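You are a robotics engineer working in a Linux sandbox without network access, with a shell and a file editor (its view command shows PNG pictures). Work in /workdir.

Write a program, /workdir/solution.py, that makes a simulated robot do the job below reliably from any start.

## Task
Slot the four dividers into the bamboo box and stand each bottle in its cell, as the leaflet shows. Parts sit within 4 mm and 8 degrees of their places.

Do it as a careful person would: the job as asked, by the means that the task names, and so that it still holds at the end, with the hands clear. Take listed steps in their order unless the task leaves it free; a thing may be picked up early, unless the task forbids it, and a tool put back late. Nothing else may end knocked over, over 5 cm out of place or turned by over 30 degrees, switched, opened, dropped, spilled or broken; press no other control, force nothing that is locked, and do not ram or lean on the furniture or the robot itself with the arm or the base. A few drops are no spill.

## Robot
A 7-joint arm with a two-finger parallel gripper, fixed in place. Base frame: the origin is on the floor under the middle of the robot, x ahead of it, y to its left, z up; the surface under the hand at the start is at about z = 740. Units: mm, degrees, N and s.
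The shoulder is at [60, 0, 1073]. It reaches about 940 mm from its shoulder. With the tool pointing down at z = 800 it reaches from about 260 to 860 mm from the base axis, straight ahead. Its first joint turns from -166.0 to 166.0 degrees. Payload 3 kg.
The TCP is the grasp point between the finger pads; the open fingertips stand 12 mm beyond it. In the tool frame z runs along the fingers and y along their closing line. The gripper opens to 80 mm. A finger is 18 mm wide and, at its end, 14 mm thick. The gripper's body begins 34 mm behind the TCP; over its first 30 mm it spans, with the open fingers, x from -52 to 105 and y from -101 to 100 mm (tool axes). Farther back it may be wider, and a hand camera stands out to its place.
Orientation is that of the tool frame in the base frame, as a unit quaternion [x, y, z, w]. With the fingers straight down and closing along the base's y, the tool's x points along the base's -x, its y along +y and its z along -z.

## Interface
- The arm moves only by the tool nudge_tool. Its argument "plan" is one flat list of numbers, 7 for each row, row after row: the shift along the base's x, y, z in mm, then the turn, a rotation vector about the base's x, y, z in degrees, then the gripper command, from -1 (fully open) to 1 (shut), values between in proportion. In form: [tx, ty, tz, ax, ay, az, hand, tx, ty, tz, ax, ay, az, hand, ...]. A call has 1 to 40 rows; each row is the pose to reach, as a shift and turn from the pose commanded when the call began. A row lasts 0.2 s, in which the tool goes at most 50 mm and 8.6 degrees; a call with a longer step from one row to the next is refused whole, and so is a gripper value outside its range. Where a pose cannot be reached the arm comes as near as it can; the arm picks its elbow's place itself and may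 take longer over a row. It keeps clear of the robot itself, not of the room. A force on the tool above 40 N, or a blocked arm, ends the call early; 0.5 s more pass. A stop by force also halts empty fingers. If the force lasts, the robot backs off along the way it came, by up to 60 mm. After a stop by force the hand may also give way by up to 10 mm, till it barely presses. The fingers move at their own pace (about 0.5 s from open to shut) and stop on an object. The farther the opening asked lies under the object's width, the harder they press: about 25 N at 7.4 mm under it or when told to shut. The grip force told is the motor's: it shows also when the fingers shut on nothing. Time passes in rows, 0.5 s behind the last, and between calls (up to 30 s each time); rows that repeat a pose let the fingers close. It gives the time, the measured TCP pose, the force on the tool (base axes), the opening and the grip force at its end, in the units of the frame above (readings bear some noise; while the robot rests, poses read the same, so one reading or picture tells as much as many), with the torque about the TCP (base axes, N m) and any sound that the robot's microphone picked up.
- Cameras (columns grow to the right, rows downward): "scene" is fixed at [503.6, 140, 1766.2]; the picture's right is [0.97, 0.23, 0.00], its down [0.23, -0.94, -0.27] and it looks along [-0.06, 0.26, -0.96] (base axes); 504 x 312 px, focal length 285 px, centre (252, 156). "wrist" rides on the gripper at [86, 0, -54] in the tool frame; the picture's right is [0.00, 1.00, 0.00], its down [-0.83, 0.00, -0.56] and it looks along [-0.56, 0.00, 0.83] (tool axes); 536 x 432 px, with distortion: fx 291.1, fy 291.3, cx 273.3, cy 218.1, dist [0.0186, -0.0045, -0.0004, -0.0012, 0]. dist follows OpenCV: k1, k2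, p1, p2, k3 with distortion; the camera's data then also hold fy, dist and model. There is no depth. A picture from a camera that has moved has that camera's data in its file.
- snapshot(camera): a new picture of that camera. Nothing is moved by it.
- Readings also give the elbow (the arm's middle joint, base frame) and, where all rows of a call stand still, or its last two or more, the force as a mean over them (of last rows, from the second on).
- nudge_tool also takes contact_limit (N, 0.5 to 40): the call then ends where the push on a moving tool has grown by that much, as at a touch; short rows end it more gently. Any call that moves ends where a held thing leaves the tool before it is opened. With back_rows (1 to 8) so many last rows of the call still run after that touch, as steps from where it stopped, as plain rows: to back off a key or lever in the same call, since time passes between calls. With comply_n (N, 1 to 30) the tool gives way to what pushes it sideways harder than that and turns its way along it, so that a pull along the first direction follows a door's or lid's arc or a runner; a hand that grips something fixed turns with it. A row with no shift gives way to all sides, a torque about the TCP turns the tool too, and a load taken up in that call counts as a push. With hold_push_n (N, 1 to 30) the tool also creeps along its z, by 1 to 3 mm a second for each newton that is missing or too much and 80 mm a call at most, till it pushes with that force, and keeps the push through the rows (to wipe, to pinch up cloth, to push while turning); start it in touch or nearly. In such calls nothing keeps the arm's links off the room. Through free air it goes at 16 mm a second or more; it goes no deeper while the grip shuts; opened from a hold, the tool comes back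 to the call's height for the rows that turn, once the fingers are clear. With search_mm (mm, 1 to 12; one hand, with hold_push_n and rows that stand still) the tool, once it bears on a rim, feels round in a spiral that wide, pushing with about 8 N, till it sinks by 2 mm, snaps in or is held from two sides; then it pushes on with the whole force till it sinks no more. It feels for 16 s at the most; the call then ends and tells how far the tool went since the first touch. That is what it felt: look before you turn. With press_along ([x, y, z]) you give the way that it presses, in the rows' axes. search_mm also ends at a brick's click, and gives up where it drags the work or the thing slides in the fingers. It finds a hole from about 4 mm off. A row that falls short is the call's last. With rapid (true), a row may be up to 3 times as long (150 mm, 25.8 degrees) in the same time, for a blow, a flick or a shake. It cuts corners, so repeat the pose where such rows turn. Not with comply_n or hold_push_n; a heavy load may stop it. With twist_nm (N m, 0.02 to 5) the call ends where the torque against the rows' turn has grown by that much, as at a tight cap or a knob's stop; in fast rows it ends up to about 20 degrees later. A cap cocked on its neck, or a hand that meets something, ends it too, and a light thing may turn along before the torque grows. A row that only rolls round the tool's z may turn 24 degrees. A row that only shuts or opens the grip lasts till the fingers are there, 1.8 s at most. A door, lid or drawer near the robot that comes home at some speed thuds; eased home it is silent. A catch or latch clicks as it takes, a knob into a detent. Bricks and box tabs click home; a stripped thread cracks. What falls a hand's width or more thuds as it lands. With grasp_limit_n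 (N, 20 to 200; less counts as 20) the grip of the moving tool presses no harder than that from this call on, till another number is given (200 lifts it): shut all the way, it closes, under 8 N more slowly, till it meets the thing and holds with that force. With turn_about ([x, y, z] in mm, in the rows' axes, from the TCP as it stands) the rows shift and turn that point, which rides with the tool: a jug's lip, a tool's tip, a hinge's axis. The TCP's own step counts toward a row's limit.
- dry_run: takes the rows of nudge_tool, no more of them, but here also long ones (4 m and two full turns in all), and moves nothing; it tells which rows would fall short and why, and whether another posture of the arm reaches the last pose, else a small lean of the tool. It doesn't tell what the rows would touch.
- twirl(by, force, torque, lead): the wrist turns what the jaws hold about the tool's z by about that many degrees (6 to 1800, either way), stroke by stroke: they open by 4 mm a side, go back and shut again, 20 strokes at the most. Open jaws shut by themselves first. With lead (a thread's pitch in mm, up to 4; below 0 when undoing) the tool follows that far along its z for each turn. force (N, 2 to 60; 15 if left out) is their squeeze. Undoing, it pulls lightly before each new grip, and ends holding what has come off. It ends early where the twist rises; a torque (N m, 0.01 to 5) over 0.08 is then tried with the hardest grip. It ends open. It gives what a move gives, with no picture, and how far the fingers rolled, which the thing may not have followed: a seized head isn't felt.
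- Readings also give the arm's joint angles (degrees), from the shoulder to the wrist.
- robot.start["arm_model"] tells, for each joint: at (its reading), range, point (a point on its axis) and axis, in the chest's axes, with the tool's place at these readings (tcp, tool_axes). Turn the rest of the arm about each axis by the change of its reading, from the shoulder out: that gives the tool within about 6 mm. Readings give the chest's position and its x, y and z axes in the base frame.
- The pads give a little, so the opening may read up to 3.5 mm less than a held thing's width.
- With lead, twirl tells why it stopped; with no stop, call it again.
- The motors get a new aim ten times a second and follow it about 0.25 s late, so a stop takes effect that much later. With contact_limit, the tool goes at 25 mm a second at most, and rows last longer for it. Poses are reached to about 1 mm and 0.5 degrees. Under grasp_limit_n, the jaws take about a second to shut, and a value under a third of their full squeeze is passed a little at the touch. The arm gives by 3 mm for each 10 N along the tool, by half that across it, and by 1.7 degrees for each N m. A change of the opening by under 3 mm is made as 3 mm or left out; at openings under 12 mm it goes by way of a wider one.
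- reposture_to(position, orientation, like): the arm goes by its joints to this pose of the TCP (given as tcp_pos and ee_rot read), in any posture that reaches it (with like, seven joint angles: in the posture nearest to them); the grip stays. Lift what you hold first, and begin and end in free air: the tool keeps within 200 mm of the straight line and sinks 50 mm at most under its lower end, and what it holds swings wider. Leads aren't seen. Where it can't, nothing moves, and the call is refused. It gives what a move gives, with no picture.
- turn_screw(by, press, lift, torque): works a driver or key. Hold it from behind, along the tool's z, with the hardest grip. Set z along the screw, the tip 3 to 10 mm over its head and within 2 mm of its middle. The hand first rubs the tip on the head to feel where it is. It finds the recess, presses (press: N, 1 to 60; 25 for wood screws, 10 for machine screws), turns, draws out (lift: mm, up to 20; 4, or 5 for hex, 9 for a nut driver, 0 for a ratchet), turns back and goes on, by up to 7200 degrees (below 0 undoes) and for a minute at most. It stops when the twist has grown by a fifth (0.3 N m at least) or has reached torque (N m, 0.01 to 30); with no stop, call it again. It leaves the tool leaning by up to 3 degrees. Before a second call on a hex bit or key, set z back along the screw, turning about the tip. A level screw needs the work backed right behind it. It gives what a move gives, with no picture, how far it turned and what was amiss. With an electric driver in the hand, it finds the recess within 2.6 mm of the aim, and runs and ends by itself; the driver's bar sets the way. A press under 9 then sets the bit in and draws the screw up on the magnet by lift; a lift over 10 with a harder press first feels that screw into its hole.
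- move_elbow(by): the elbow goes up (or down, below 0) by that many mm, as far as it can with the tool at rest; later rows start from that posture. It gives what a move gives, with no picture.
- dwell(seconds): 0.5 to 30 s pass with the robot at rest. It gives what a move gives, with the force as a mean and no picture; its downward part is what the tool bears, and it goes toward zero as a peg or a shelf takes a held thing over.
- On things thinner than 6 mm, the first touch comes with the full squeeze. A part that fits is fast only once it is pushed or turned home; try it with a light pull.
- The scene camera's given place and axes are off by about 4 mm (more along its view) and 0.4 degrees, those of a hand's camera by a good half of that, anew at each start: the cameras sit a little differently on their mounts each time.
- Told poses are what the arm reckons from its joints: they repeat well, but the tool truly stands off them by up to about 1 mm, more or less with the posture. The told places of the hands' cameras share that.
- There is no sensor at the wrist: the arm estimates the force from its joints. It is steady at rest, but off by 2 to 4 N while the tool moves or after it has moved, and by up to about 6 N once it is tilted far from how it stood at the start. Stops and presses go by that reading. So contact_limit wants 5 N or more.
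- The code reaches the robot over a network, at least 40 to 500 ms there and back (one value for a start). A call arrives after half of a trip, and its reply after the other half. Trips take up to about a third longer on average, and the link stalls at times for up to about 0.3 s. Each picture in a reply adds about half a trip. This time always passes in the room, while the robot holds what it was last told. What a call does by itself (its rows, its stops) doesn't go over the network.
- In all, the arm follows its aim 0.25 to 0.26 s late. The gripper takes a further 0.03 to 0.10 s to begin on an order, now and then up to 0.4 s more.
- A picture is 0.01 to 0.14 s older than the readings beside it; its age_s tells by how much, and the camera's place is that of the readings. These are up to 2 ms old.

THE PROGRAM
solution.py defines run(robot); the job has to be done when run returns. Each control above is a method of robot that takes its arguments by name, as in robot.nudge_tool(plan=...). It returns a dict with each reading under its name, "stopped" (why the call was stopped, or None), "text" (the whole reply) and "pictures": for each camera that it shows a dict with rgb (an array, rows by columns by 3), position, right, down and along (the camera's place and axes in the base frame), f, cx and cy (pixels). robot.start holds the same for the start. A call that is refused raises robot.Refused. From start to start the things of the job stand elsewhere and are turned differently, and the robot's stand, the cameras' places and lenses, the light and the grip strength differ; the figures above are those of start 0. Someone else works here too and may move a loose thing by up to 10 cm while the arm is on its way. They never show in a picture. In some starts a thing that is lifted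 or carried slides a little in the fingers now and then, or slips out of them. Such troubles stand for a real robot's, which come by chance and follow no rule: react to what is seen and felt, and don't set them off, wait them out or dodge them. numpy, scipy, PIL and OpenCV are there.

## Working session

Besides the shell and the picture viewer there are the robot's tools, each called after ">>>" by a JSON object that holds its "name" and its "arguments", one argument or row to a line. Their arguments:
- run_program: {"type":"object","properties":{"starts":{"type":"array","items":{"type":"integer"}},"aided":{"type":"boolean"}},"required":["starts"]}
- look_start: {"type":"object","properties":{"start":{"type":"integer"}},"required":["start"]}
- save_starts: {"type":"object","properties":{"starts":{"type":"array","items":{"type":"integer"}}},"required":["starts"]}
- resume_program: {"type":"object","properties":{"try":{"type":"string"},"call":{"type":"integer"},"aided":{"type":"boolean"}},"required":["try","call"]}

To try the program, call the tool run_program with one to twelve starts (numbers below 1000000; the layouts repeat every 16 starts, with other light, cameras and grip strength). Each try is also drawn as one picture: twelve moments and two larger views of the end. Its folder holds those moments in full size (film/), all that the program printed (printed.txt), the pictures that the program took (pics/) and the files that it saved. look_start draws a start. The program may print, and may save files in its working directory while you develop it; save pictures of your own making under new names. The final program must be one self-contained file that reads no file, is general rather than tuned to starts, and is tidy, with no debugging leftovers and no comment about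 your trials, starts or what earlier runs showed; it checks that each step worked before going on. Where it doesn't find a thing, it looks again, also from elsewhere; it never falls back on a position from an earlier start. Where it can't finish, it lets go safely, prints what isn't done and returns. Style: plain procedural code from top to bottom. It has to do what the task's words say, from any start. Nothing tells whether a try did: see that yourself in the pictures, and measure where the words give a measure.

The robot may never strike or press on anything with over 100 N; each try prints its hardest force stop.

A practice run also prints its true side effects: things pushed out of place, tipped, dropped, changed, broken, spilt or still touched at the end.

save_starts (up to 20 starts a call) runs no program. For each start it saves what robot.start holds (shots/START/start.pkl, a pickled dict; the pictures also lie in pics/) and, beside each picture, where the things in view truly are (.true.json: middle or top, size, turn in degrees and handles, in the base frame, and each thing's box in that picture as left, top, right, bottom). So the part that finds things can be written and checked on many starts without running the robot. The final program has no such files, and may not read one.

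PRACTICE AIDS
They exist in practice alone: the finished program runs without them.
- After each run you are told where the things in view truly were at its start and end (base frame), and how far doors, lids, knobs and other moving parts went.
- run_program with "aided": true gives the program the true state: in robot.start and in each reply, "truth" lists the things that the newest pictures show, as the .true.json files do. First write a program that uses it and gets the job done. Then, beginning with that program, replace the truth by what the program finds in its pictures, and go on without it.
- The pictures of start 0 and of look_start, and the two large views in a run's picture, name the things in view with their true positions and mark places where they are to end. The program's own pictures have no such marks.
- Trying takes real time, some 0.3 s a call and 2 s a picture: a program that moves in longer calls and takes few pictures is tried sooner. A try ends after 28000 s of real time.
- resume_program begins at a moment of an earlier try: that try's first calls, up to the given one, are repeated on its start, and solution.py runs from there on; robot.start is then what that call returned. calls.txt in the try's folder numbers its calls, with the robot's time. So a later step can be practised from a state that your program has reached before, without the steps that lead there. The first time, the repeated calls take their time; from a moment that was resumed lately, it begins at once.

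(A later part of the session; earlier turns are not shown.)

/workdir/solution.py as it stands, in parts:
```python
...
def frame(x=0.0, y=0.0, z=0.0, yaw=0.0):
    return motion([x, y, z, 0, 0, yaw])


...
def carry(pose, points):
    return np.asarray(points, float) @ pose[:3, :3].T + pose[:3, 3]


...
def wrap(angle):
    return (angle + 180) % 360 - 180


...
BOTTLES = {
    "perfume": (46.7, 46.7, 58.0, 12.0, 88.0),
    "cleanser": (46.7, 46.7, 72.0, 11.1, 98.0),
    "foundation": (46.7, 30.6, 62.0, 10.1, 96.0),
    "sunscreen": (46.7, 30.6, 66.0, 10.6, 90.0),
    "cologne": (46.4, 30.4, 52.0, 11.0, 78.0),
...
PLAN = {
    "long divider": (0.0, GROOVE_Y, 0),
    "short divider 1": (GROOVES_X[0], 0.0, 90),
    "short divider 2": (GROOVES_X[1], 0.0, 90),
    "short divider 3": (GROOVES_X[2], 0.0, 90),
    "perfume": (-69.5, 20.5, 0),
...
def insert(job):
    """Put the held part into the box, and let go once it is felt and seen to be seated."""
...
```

>>> {"name": "run_program", "arguments": {
  "starts": [100,101,102,103,104,105,106,107,108,109]
}}

```text
start 100: the program ran to its end; ended at 696 s after 366 calls; force stops 0; side effects: none; picture: runs/033_start100/film.png
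truly, at the start (base frame, mm): bamboo box middle [411.0, 551.0, 759.0], turned -82.0 degrees; long divider middle [255.0, 735.0, 771.0], turned -45.0 degrees; short divider middle [226.0, 707.0, 771.0], turned -45.0 degrees; short divider middle [198.0, 679.0, 771.0], turned -45.0 degrees; short divider middle [170.0, 651.0, 771.0], turned -45.0 degrees; perfume bottle middle [593.0, 388.0, 784.0], turned 84.0 degrees; cleanser bottle middle [503.0, 265.0, 789.0], turned -101.0 degrees; foundation bottle middle [779.0, 446.0, 788.0], turned 140.0 degrees; sunscreen bottle middle [361.0, 296.0, 785.0], turned 82.0 degrees; cologne bottle middle [591.0, 481.0, 779.0], turned 138.0 degrees; hair oil bottle middle [703.0, 297.0, 782.0], turned 125.0 degrees; nail polish bottle middle [659.0, 447.0, 780.0], turned -2.0 degrees; nail polish bottle middle [619.0, 90.0, 780.0], turned 103.0 degrees
truly, at the end (base frame, mm): bamboo box middle [411.0, 548.0, 759.0], turned -82.0 degrees; long divider middle [403.0, 547.0, 771.0], turned -82.0 degrees; short divider middle [405.0, 589.0, 771.0], turned 8.0 degrees; short divider middle [413.0, 532.0, 771.0], turned 8.0 degrees; short divider middle [418.0, 492.0, 771.0], turned 9.0 degrees; perfume bottle middle [421.0, 620.0, 792.0], turned 97.0 degrees; cleanser bottle middle [429.0, 565.0, 797.0], turned -81.0 degrees; foundation bottle middle [436.0, 515.0, 796.0], turned -172.0 degrees; sunscreen bottle middle [442.0, 477.0, 793.0], turned 9.0 degrees; cologne bottle middle [372.0, 613.0, 787.0], turned -82.0 degrees; hair oil bottle middle [382.0, 557.0, 790.0], turned 98.0 degrees; nail polish bottle middle [390.0, 507.0, 788.0], turned -82.0 degrees; nail polish bottle middle [393.0, 467.0, 788.0], turned -81.0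 degrees; leaflet middle [621.0, 712.0, 873.0], turned -42.0 degrees
Not done: nothing

start 101: the program ran to its end; ended at 602 s after 334 calls; force stops 0; side effects: none; picture: runs/033_start101/film.png
truly, at the start (base frame, mm): bamboo box middle [442.0, 483.0, 759.0], turned -119.0 degrees; long divider middle [255.0, 735.0, 771.0], turned -45.0 degrees; short divider middle [226.0, 707.0, 771.0], turned -45.0 degrees; short divider middle [198.0, 679.0, 771.0], turned -45.0 degrees; short divider middle [170.0, 651.0, 771.0], turned -45.0 degrees; perfume bottle middle [720.0, 381.0, 784.0], turned 174.0 degrees; cleanser bottle middle [515.0, 296.0, 789.0], turned -107.0 degrees; foundation bottle middle [662.0, 511.0, 788.0], turned 87.0 degrees; sunscreen bottle middle [282.0, 384.0, 785.0], turned 124.0 degrees; cologne bottle middle [625.0, 266.0, 779.0], turned 18.0 degrees; hair oil bottle middle [774.0, 239.0, 782.0], turned -140.0 degrees; nail polish bottle middle [654.0, 331.0, 780.0], turned 131.0 degrees; nail polish bottle middle [656.0, 191.0, 780.0], turned -121.0 degrees; leaflet middle [541.0, 783.0, 873.0], turned -42.0 degrees
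truly, at the end (base frame, mm): bamboo box middle [441.0, 481.0, 759.0], turned -119.0 degrees; long divider middle [433.0, 485.0, 771.0], turned -119.0 degrees; short divider middle [460.0, 517.0, 771.0], turned -29.0 degrees; short divider middle [433.0, 468.0, 771.0], turned -29.0 degrees; short divider middle [413.0, 431.0, 771.0], turned -29.0 degrees; perfume bottle middle [492.0, 533.0, 792.0], turned -119.0 degrees; cleanser bottle middle [464.0, 483.0, 797.0], turned -119.0 degrees; foundation bottle middle [440.0, 440.0, 796.0], turned -29.0 degrees; sunscreen bottle middle [422.0, 404.0, 793.0], turned 150.0 degrees; cologne bottle middle [448.0, 556.0, 787.0], turned 61.0 degrees; hair oil bottle middle [421.0, 506.0, 790.0], turned -119.0 degrees; nail polish bottle middle [397.0, 463.0, 788.0], turned -119.0 degrees; nail polish bottle middle [377.0, 428.0, 788.0], turned -120.0 degrees; leaflet middle [541.0, 783.0, 873.0], turned -42.0 degrees
Not done: nothing

start 102: the program ran to its end; ended at 740 s after 347 calls; force stops 0; side effects: none; picture: runs/033_start102/film.png
truly, at the start (base frame, mm): bamboo box middle [435.0, 541.0, 759.0], turned 65.0 degrees; long divider middle [290.0, 700.0, 771.0], turned -45.0 degrees; short divider middle [262.0, 672.0, 771.0], turned -45.0 degrees; short divider middle [233.0, 643.0, 771.0], turned -45.0 degrees; short divider middle [205.0, 615.0, 771.0], turned -45.0 degrees; perfume bottle middle [620.0, 326.0, 784.0], turned -148.0 degrees; cleanser bottle middle [408.0, 330.0, 789.0], turned -85.0 degrees; foundation bottle middle [536.0, 269.0, 788.0], turned 130.0 degrees; sunscreen bottle middle [768.0, 318.0, 785.0], turned 154.0 degrees; cologne bottle middle [600.0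, 246.0, 779.0], turned -148.0 degrees; hair oil bottle middle [779.0, 110.0, 782.0], turned 130.0 degrees; nail polish bottle middle [292.0, 426.0, 780.0], turned -175.0 degrees; nail polish bottle middle [546.0, 427.0, 780.0], turned 93.0 degrees
truly, at the end (base frame, mm): bamboo box middle [437.0, 542.0, 759.0], turned 65.0 degrees; long divider middle [444.0, 539.0, 771.0], turned 65.0 degrees; short divider middle [419.0, 506.0, 771.0], turned 155.0 degrees; short divider middle [443.0, 556.0, 771.0], turned 155.0 degrees; short divider middle [461.0, 594.0, 771.0], turned 155.0 degrees; perfume bottle middle [389.0, 489.0, 792.0], turned -115.0 degrees; cleanser bottle middle [412.0, 541.0, 797.0], turned -115.0 degrees; foundation bottle middle [435.0, 585.0, 796.0], turned 154.0 degrees; sunscreen bottle middle [452.0, 621.0, 793.0], turned 154.0 degrees; cologne bottle middle [432.0, 468.0, 787.0], turned -115.0 degrees; hair oil bottle middle [456.0, 520.0, 790.0], turned -116.0 degrees; nail polish bottle middle [476.0, 565.0, 788.0], turned -115.0 degrees; nail polish bottle middle [494.0, 602.0, 788.0], turned 64.0 degrees; leaflet middle [707.0, 623.0, 873.0], turned -45.0 degrees
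Not done: nothing

start 103: the program ran to its end; ended at 615 s after 348 calls; force stops 0; side effects: none; picture: runs/033_start103/film.png
truly, at the start (base frame, mm): bamboo box middle [272.0, 547.0, 759.0], turned -67.0 degrees; long divider middle [184.0, 806.0, 771.0], turned -45.0 degrees; short divider middle [156.0, 778.0, 771.0], turned -45.0 degrees; short divider middle [127.0, 750.0, 771.0], turned -45.0 degrees; short divider middle [99.0, 721.0, 771.0], turned -45.0 degrees; perfume bottle middle [744.0, 522.0, 784.0], turned -161.0 degrees; cleanser bottle middle [542.0, 497.0, 789.0], turned 34.0 degrees; foundation bottle middle [629.0, 407.0, 788.0], turned 79.0 degrees; sunscreen bottle middle [394.0, 287.0, 785.0], turned -47.0 degrees; cologne bottle middle [491.0, 329.0, 779.0], turned 16.0 degrees; hair oil bottle middle [396.0, 401.0, 782.0], turned -53.0 degrees; nail polish bottle middle [438.0, 576.0, 780.0], turned -78.0 degrees; nail polish bottle middle [494.0, 419.0, 780.0], turned 45.0 degrees
truly, at the end (base frame, mm): bamboo box middle [273.0, 544.0, 759.0], turned -67.0 degrees; long divider middle [265.0, 541.0, 771.0], turned -67.0 degrees; short divider middle [256.0, 582.0, 771.0], turned 23.0 degrees; short divider middle [279.0, 530.0, 771.0], turned 23.0 degrees; short divider middle [295.0, 492.0, 771.0], turned 23.0 degrees; perfume bottle middle [264.0, 616.0, 792.0], turned -66.0 degrees; cleanser bottle middle [286.0, 565.0, 797.0], turned 112.0 degrees; foundation bottle middle [306.0, 520.0, 796.0], turned 23.0 degrees; sunscreen bottle middle [321.0, 483.0, 793.0], turned 23.0 degrees; cologne bottle middle [219.0, 597.0, 787.0], turned 114.0 degrees; hair oil bottle middle [241.0, 544.0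, 790.0], turned 113.0 degrees; nail polish bottle middle [262.0, 500.0, 788.0], turned -66.0 degrees; nail polish bottle middle [276.0, 463.0, 788.0], turned 112.0 degrees; leaflet middle [512.0, 810.0, 873.0], turned -57.0 degrees
Not done: nothing

start 104: the program ran to its end; ended at 630 s after 320 calls; force stops 0; side effects: none; picture: runs/033_start104/film.png
truly, at the start (base frame, mm): bamboo box middle [389.0, 333.0, 759.0], turned -172.0 degrees; long divider middle [255.0, 665.0, 771.0], turned -45.0 degrees; short divider middle [226.0, 636.0, 771.0], turned -45.0 degrees; short divider middle [198.0, 608.0, 771.0], turned -45.0 degrees; short divider middle [170.0, 580.0, 771.0], turned -45.0 degrees; perfume bottle middle [481.0, 488.0, 784.0], turned 35.0 degrees; cleanser bottle middle [631.0, 80.0, 789.0], turned 70.0 degrees; foundation bottle middle [532.0, 227.0, 788.0], turned 175.0 degrees; sunscreen bottle middle [377.0, 552.0, 785.0], turned -30.0 degrees; cologne bottle middle [738.0, 290.0, 779.0], turned 48.0 degrees; hair oil bottle middle [454.0, 146.0, 782.0], turned 115.0 degrees; nail polish bottle middle [722.0, 50.0, 780.0], turned -84.0 degrees; nail polish bottle middle [575.0, 145.0, 780.0], turned -78.0 degrees; leaflet middle [605.0, 688.0, 873.0], turned -56.0 degrees
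truly, at the end (base frame, mm): bamboo box middle [386.0, 334.0, 759.0], turned -172.0 degrees; long divider middle [385.0, 341.0, 771.0], turned -172.0 degrees; short divider middle [427.0, 340.0, 771.0], turned -82.0 degrees; short divider middle [371.0, 331.0, 771.0], turned -82.0 degrees; short divider middle [331.0, 326.0, 771.0], turned -82.0 degrees; perfume bottle middle [458.0, 323.0, 792.0], turned 7.0 degrees; cleanser bottle middle [401.0, 315.0, 797.0], turned -172.0 degrees; foundation bottle middle [352.0, 308.0, 796.0], turned -82.0 degrees; sunscreen bottle middle [315.0, 303.0, 793.0], turned -83.0 degrees; cologne bottle middle [450.0, 372.0, 787.0], turned 9.0 degrees; hair oil bottle middle [395.0, 364.0, 790.0], turned -172.0 degrees; nail polish bottle middle [346.0, 357.0, 788.0], turned 8.0 degrees; nail polish bottle middle [305.0, 350.0, 788.0], turned 9.0 degrees
Not done: nothing

start 105: the program ran to its end; ended at 845 s after 392 calls; force stops 0; side effects: none; picture: runs/033_start105/film.png
truly, at the start (base frame, mm): bamboo box middle [510.0, 561.0, 759.0], turned 49.0 degrees; long divider middle [396.0, 735.0, 771.0], turned -45.0 degrees; short divider middle [368.0, 707.0, 771.0], turned -45.0 degrees; short divider middle [339.0, 679.0, 771.0], turned -45.0 degrees; short divider middle [311.0, 651.0, 771.0], turned -45.0 degrees; perfume bottle middle [792.0, 284.0, 784.0], turned -57.0 degrees; cleanser bottle middle [738.0, 222.0, 789.0], turned 80.0 degrees; foundation bottle middle [629.0, 194.0, 788.0], turned -145.0 degrees; sunscreen bottle middle [518.0, 304.0, 785.0], turned -107.0 degrees; cologne bottle middle [713.0, 338.0, 779.0], turned 168.0 degrees; hair oil bottle middle [624.0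, 366.0, 782.0], turned -34.0 degrees; nail polish bottle middle [653.0, 466.0, 780.0], turned -141.0 degrees; nail polish bottle middle [814.0, 118.0, 780.0], turned 124.0 degrees
truly, at the end (base frame, mm): bamboo box middle [511.0, 563.0, 759.0], turned 49.0 degrees; long divider middle [517.0, 557.0, 771.0], turned 49.0 degrees; short divider middle [484.0, 533.0, 771.0], turned 138.0 degrees; short divider middle [521.0, 575.0, 771.0], turned 138.0 degrees; short divider middle [549.0, 605.0, 771.0], turned 139.0 degrees; perfume bottle middle [451.0, 526.0, 792.0], turned 48.0 degrees; cleanser bottle middle [488.0, 568.0, 797.0], turned 49.0 degrees; foundation bottle middle [521.0, 605.0, 796.0], turned 138.0 degrees; sunscreen bottle middle [546.0, 635.0, 793.0], turned -42.0 degrees; cologne bottle middle [486.0, 493.0, 787.0], turned -130.0 degrees; hair oil bottle middle [524.0, 537.0, 790.0], turned 48.0 degrees; nail polish bottle middle [556.0, 572.0, 788.0], turned 48.0 degrees; nail polish bottle middle [584.0, 601.0, 788.0], turned 51.0 degrees; leaflet middle [699.0, 769.0, 873.0], turned -37.0 degrees
cleanser: it slipped out of the fingers
Not done: nothing

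start 106: the program ran to its end; ended at 645 s after 350 calls; force stops 0; side effects: none; picture: runs/033_start106/film.png
truly, at the start (base frame, mm): bamboo box middle [286.0, 556.0, 759.0], turned 121.0 degrees; long divider middle [219.0, 771.0, 771.0], turned -45.0 degrees; short divider middle [191.0, 742.0, 771.0], turned -45.0 degrees; short divider middle [163.0, 714.0, 771.0], turned -45.0 degrees; short divider middle [134.0, 686.0, 771.0], turned -45.0 degrees; perfume bottle middle [764.0, 498.0, 784.0], turned 33.0 degrees; cleanser bottle middle [463.0, 401.0, 789.0], turned 19.0 degrees; foundation bottle middle [523.0, 245.0, 788.0], turned 136.0 degrees; sunscreen bottle middle [355.0, 657.0, 785.0], turned 141.0 degrees; cologne bottle middle [576.0, 144.0, 779.0], turned 3.0 degrees; hair oil bottle middle [654.0, 359.0, 782.0], turned -61.0 degrees; nail polish bottle middle [477.0, 593.0, 780.0], turned 101.0 degrees; nail polish bottle middle [629.0, 226.0, 780.0], turned 45.0 degrees
truly, at the end (base frame, mm): bamboo box middle [287.0, 555.0, 759.0], turned 121.0 degrees; long divider middle [294.0, 559.0, 771.0], turned 121.0 degrees; short divider middle [308.0, 520.0, 771.0], turned -149.0 degrees; short divider middle [279.0, 569.0, 771.0], turned -149.0 degrees; short divider middle [258.0, 604.0, 771.0], turned -149.0 degrees; perfume bottle middle [304.0, 485.0, 792.0], turned 120.0 degrees; cleanser bottle middle [275.0, 533.0, 797.0], turned 120.0 degrees; foundation bottle middle [250.0, 576.0, 796.0], turned -150.0 degrees; sunscreen bottle middle [229.0, 611.0, 793.0], turned -150.0 degrees; cologne bottle middle [346.0, 510.0, 787.0], turned -59.0 degrees; hair oil bottle middle [318.0, 559.0, 790.0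], turned -60.0 degrees; nail polish bottle middle [292.0, 600.0, 788.0], turned -59.0 degrees; nail polish bottle middle [271.0, 635.0, 788.0], turned 120.0 degrees
Not done: nothing

start 107: the program ran to its end; ended at 744 s after 371 calls; force stops 0; side effects: none; picture: runs/033_start107/film.png
truly, at the start (base frame, mm): bamboo box middle [561.0, 358.0, 759.0], turned 96.0 degrees; long divider middle [550.0, 590.0, 771.0], turned -90.0 degrees; short divider middle [510.0, 590.0, 771.0], turned -90.0 degrees; short divider middle [470.0, 590.0, 771.0], turned -90.0 degrees; short divider middle [430.0, 590.0, 771.0], turned -90.0 degrees; perfume bottle middle [351.0, 163.0, 784.0], turned 179.0 degrees; cleanser bottle middle [652.0, -160.0, 789.0], turned -86.0 degrees; foundation bottle middle [491.0, -100.0, 788.0], turned -108.0 degrees; sunscreen bottle middle [483.0, 123.0, 785.0], turned -143.0 degrees; cologne bottle middle [574.0, 177.0, 779.0], turned -155.0 degrees; hair oil bottle middle [390.0, 33.0, 782.0], turned 25.0 degrees; nail polish bottle middle [349.0, -46.0, 780.0], turned 104.0 degrees; nail polish bottle middle [404.0, 346.0, 780.0], turned 29.0 degrees
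truly, at the end (base frame, mm): bamboo box middle [561.0, 362.0, 759.0], turned 96.0 degrees; long divider middle [569.0, 363.0, 771.0], turned 96.0 degrees; short divider middle [566.0, 321.0, 771.0], turned -174.0 degrees; short divider middle [559.0, 378.0, 771.0], turned -174.0 degrees; short divider middle [555.0, 419.0, 771.0], turned -174.0 degrees; perfume bottle middle [549.0, 291.0, 792.0], turned 96.0 degrees; cleanser bottle middle [542.0, 347.0, 797.0], turned -84.0 degrees; foundation bottle middle [536.0, 396.0, 796.0], turned 6.0 degrees; sunscreen bottle middle [531.0, 437.0, 793.0], turned -174.0 degrees; cologne bottle middle [596.0, 296.0, 787.0], turned 96.0 degrees; hair oil bottle middle [591.0, 353.0, 790.0], turned -83.0 degrees; nail polish bottle middle [586.0, 401.0, 788.0], turned 95.0 degrees; nail polish bottle middle [580.0, 442.0, 788.0], turned 96.0 degrees; leaflet middle [798.0, 246.0, 873.0], turned -80.0 degrees
cleanser: it slipped out of the fingers
Not done: nothing

start 108: the program ran to its end; ended at 1087 s after 502 calls; force stops 0; side effects: none; picture: runs/033_start108/film.png
truly, at the start (base frame, mm): bamboo box middle [418.0, 485.0, 759.0], turned -15.0 degrees; long divider middle [255.0, 665.0, 771.0], turned -45.0 degrees; short divider middle [226.0, 636.0, 771.0], turned -45.0 degrees; short divider middle [198.0, 608.0, 771.0], turned -45.0 degrees; short divider middle [170.0, 580.0, 771.0], turned -45.0 degrees; perfume bottle middle [746.0, 139.0, 784.0], turned 109.0 degrees; cleanser bottle middle [476.0, 275.0, 789.0], turned 153.0 degrees; foundation bottle middle [582.0, 385.0, 788.0], turned 178.0 degrees; sunscreen bottle middle [243.0, 377.0, 785.0], turned 18.0 degrees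; cologne bottle middle [537.0, 303.0, 779.0], turned 130.0 degrees; hair oil bottle middle [597.0, 112.0, 782.0], turned 125.0 degrees; nail polish bottle middle [365.0, 271.0, 780.0], turned 128.0 degrees; nail polish bottle middle [462.0, 134.0, 780.0], turned -147.0 degrees
truly, at the end (base frame, mm): bamboo box middle [419.0, 483.0, 759.0], turned -13.0 degrees; long divider middle [417.0, 475.0, 771.0], turned -13.0 degrees; short divider middle [380.0, 493.0, 771.0], turned 77.0 degrees; short divider middle [435.0, 480.0, 771.0], turned 77.0 degrees; short divider middle [474.0, 470.0, 771.0], turned 77.0 degrees; perfume bottle middle [356.0, 519.0, 792.0], turned 167.0 degrees; cleanser bottle middle [411.0, 506.0, 797.0], turned 168.0 degrees; foundation bottle middle [459.0, 496.0, 796.0], turned -103.0 degrees; sunscreen bottle middle [497.0, 486.0, 793.0], turned 77.0 degrees; cologne bottle middle [345.0, 473.0, 787.0], turned 167.0 degrees; hair oil bottle middle [401.0, 459.0, 790.0], turned 166.0 degrees; nail polish bottle middle [449.0, 447.0, 788.0], turned -15.0 degrees; nail polish bottle middle [486.0, 437.0, 788.0], turned -14.0 degrees; leaflet middle [623.0, 647.0, 873.0], turned -50.0 degrees
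foundation: it slipped out of the fingers
sunscreen: it slipped out of the fingers
hair oil: it slipped out of the fingers
red polish: it slipped out of the fingers
red polish: it slipped out of the fingers
red polish: it slipped out of the fingers
Not done: nothing

start 109: the program ran to its end; ended at 628 s after 346 calls; force stops 0; side effects: none; picture: runs/033_start109/film.png
truly, at the start (base frame, mm): bamboo box middle [56.0, 531.0, 759.0], turned -60.0 degrees; long divider middle [42.0, 806.0, 771.0], turned -45.0 degrees; short divider middle [14.0, 778.0, 771.0], turned -45.0 degrees; short divider middle [-14.0, 750.0, 771.0], turned -45.0 degrees; short divider middle [-42.0, 721.0, 771.0], turned -45.0 degrees; perfume bottle middle [149.0, 627.0, 784.0], turned 63.0 degrees; cleanser bottle middle [592.0, 463.0, 789.0], turned -104.0 degrees; foundation bottle middle [231.0, 589.0, 788.0], turned -136.0 degrees; sunscreen bottle middle [397.0, 218.0, 785.0], turned -10.0 degrees; cologne bottle middle [367.0, 449.0, 779.0], turned -130.0 degrees; hair oil bottle middle [483.0, 349.0, 782.0], turned -108.0 degrees; nail polish bottle middle [310.0, 483.0, 780.0], turned 21.0 degrees; nail polish bottle middle [359.0, 364.0, 780.0], turned 163.0 degrees
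truly, at the end (base frame, mm): bamboo box middle [58.0, 528.0, 759.0], turned -60.0 degrees; long divider middle [51.0, 524.0, 771.0], turned -60.0 degrees; short divider middle [38.0, 564.0, 771.0], turned 30.0 degrees; short divider middle [67.0, 514.0, 771.0], turned 30.0 degrees; short divider middle [87.0, 479.0, 771.0], turned 30.0 degrees; perfume bottle middle [41.0, 598.0, 792.0], turned 119.0 degrees; cleanser bottle middle [70.0, 549.0, 797.0], turned -62.0 degrees; foundation bottle middle [94.0, 507.0, 796.0], turned -150.0 degrees; sunscreen bottle middle [114.0, 472.0, 793.0], turned 30.0 degrees; cologne bottle middle [0.0, 574.0, 787.0], turned -60.0 degrees; hair oil bottle middle [28.0, 524.0, 790.0], turned -59.0 degrees; nail polish bottle middle [52.0, 482.0, 788.0], turned 120.0 degrees; nail polish bottle middle [73.0, 448.0, 788.0], turned 121.0 degrees; leaflet middle [435.0, 805.0, 873.0], turned -52.0 degrees
sunscreen: it slipped out of the fingers
Not done: nothing
```

```bash
cd /workdir; ls runs/033_start108 runs/033_start108/film; cmp solution.py dev/final_v6.py && echo "solution.py is the version that ran"; cat > /tmp/chk.py <<'E'
import numpy as np, sys
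sys.path.insert(0,'/workdir')
import solution as m
END={
100:"411 548 759 -82;403 547 771 -82;405 589 771 8;413 532 771 8;418 492 771 9;421 620 792 97;429 565 797 -81;436 515 796 -172;442 477 793 9;372 613 787 -82;382 557 790 98;390 507 788 -82;393 467 788 -81",
101:"441 481 759 -119;433 485 771 -119;460 517 771 -29;433 468 771 -29;413 431 771 -29;492 533 792 -119;464 483 797 -119;440 440 796 -29;422 404 793 150;448 556 787 61;421 506 790 -119;397 463 788 -119;377 428 788 -120",
102:"437 542 759 65;444 539 771 65;419 506 771 155;443 556 771 155;461 594 771 155;389 489 792 -115;412 541 797 -115;435 585 796 154;452 621 793 154;432 468 787 -115;456 520 790 -116;476 565 788 -115;494 602 788 64",
103:"273 544 759 -67;265 541 771 -67;256 582 771 23;279 530 771 23;295 492 771 23;264 616 792 -66;286 565 797 112;306 520 796 23;321 483 793 23;219 597 787 114;241 544 790 113;262 500 788 -66;276 463 788 112",
104:"386 334 759 -172;385 341 771 -172;427 340 771 -82;371 331 771 -82;331 326 771 -82;458 323 792 7;401 315 797 -172;352 308 796 -82;315 303 793 -83;450 372 787 9;395 364 790 -172;346 357 788 8;305 350 788 9",
105:"511 563 759 49;517 557 771 49;484 533 771 138;521 575 771 138;549 605 771 139;451 526 792 48;488 568 797 49;521 605 796 138;546 635 793 -42;486 493 787 -130;524 537 790 48;556 572 788 48;584 601 788 51",
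106:"287 555 759 121;294 559 771 121;308 520 771 -149;279 569 771 -149;258 604 771 -149;304 485 792 120;275 533 797 120;250 576 796 -150;229 611 793 -150;346 510 787 -59;318 559 790 -60;292 600 788 -59;271 635 788 120",
107:"561 362 759 96;569 363 771 96;566 321 771 -174;559 378 771 -174;555 419 771 -174;549 291 792 96;542 347 797 -84;536 396 796 6;531 437 793 -174;596 296 787 96;591 353 790 -83;586 401 788 95;580 442 788 96",
108:"419 483 759 -13;417 475 771 -13;380 493 771 77;435 480 771 77;474 470 771 77;356 519 792 167;411 506 797 168;459 496 796 -103;497 486 793 77;345 473 787 167;401 459 790 166;449 447 788 -15;486 437 788 -14",
109:"58 528 759 -60;51 524 771 -60;38 564 771 30;67 514 771 30;87 479 771 30;41 598 792 119;70 549 797 -62;94 507 796 -150;114 472 793 30;0 574 787 -60;28 524 790 -59;52 482 788 120;73 448 788 121"}
for s,t in END.items():
    R=np.array([r.split() for r in t.split(';')],float); box=m.frame(R[0,0],R[0,1],740,R[0,3]); D=[];A=[]
    for (n,(x,y,yaw)),r in zip(m.PLAN.items(),R[1:]):
        h=m.BOTTLES[n][4]/2 if n in m.BOTTLES else 23
        D.append(np.linalg.norm(m.carry(box,(x,y,8+h))-r[:3])); a=m.wrap(r[3]-R[0,3]-yaw)
        A.append(abs((a+90)%180-90) if n in m.BOTTLES else abs(a))
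    print(s,'worst %.1f mm (%s), %.0f deg'%(max(D),list(m.PLAN)[int(np.argmax(D))],max(A)))
E
python3 /tmp/chk.py; rm -rf __pycache__
```

```text
runs/033_start108:
calls.txt
film
film.png
pics
printed.txt
solution.py

runs/033_start108/film:
00_0s.png
01_57s.png
02_96s.png
03_135s.png
04_195s.png
05_268s.png
06_335s.png
07_463s.png
08_642s.png
09_794s.png
10_948s.png
11_1087s.png
solution.py is the version that ran
100 worst 2.9 mm (sunscreen), 1 deg
101 worst 1.8 mm (cologne), 1 deg
102 worst 3.0 mm (red polish), 1 deg
103 worst 2.6 mm (sunscreen), 1 deg
104 worst 2.9 mm (sunscreen), 1 deg
105 worst 2.3 mm (perfume), 2 deg
106 worst 1.2 mm (perfume), 1 deg
107 worst 1.5 mm (sunscreen), 1 deg
108 worst 2.2 mm (pink polish), 2 deg
109 worst 1.7 mm (pink polish), 2 deg
```

View /workdir/runs/033_start108/film.png

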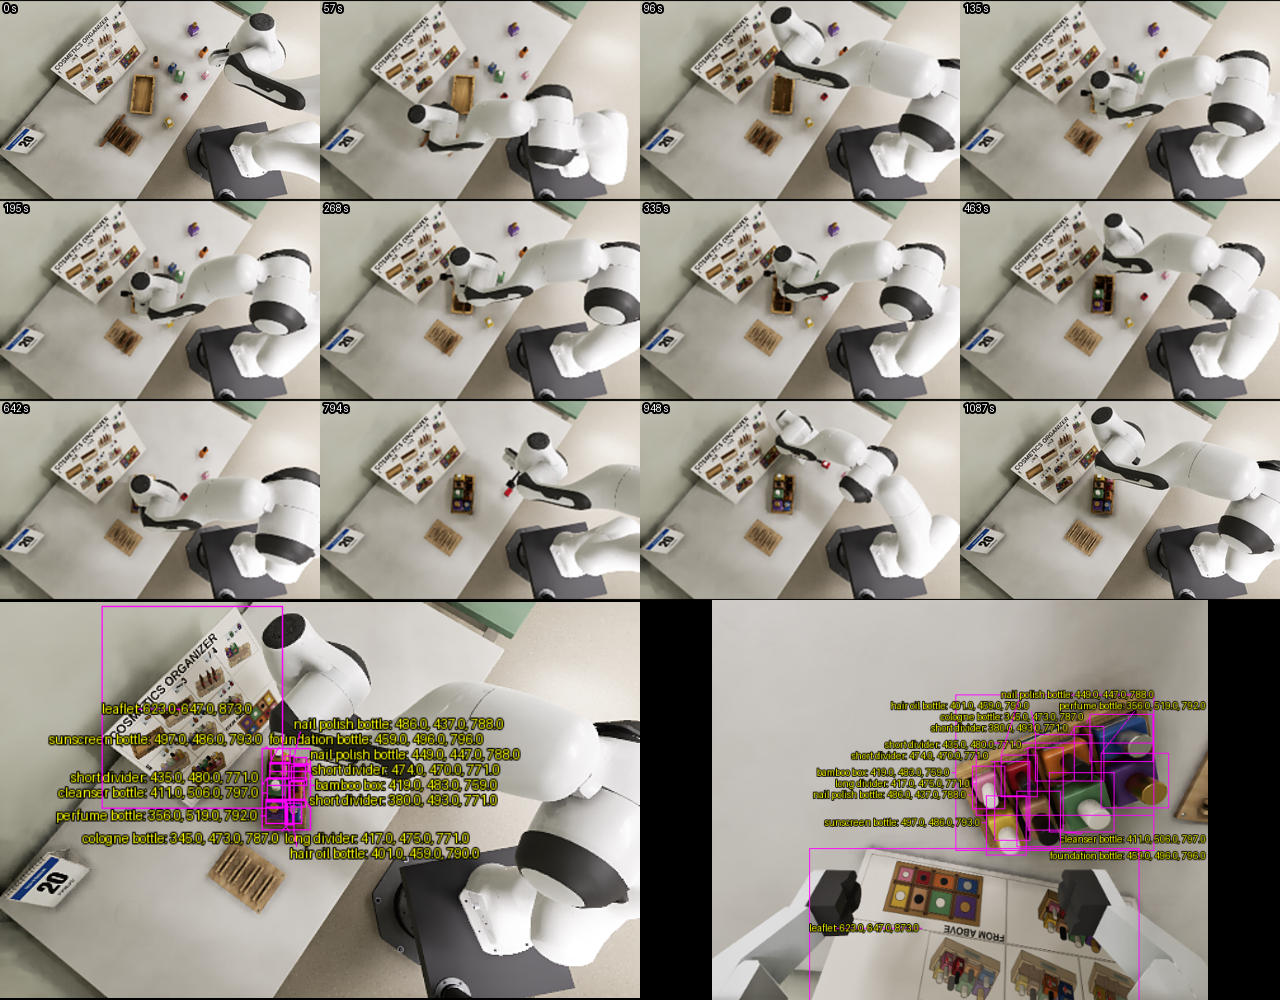

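```bash
cd /workdir && cmp solution.py dev/final_v6.py && echo same && python3 -m py_compile solution.py && echo compiles && wc -l solution.py && grep -nE "open\(|pickle|truth|np\.load|imwrite|imread" solution.py; for d in runs/033_start*; do echo "== $d"; tail -n 4 $d/printed.txt; done
```

```text
same
compiles
1640 solution.py
== runs/033_start100
Not done: nothing
== runs/033_start101
Not done: nothing
== runs/033_start102
Not done: nothing
== runs/033_start103
Not done: nothing
== runs/033_start104
Not done: nothing
== runs/033_start105
cleanser: it slipped out of the fingers
Not done: nothing
== runs/033_start106
Not done: nothing
== runs/033_start107
cleanser: it slipped out of the fingers
Not done: nothing
== runs/033_start108
red polish: it slipped out of the fingers
red polish: it slipped out of the fingers
red polish: it slipped out of the fingers
Not done: nothing
== runs/033_start109
sunscreen: it slipped out of the fingers
Not done: nothing
```

```bash
cd /workdir && grep -c slipped runs/033_start*/printed.txt; cat runs/033_start108/printed.txt
```

```text
runs/033_start100/printed.txt:0
runs/033_start101/printed.txt:0
runs/033_start102/printed.txt:0
runs/033_start103/printed.txt:0
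runs/033_start104/printed.txt:0
runs/033_start105/printed.txt:1
runs/033_start106/printed.txt:0
runs/033_start107/printed.txt:1
runs/033_start108/printed.txt:6
runs/033_start109/printed.txt:1
foundation: it slipped out of the fingers
sunscreen: it slipped out of the fingers
hair oil: it slipped out of the fingers
red polish: it slipped out of the fingers
red polish: it slipped out of the fingers
red polish: it slipped out of the fingers
Not done: nothing
```

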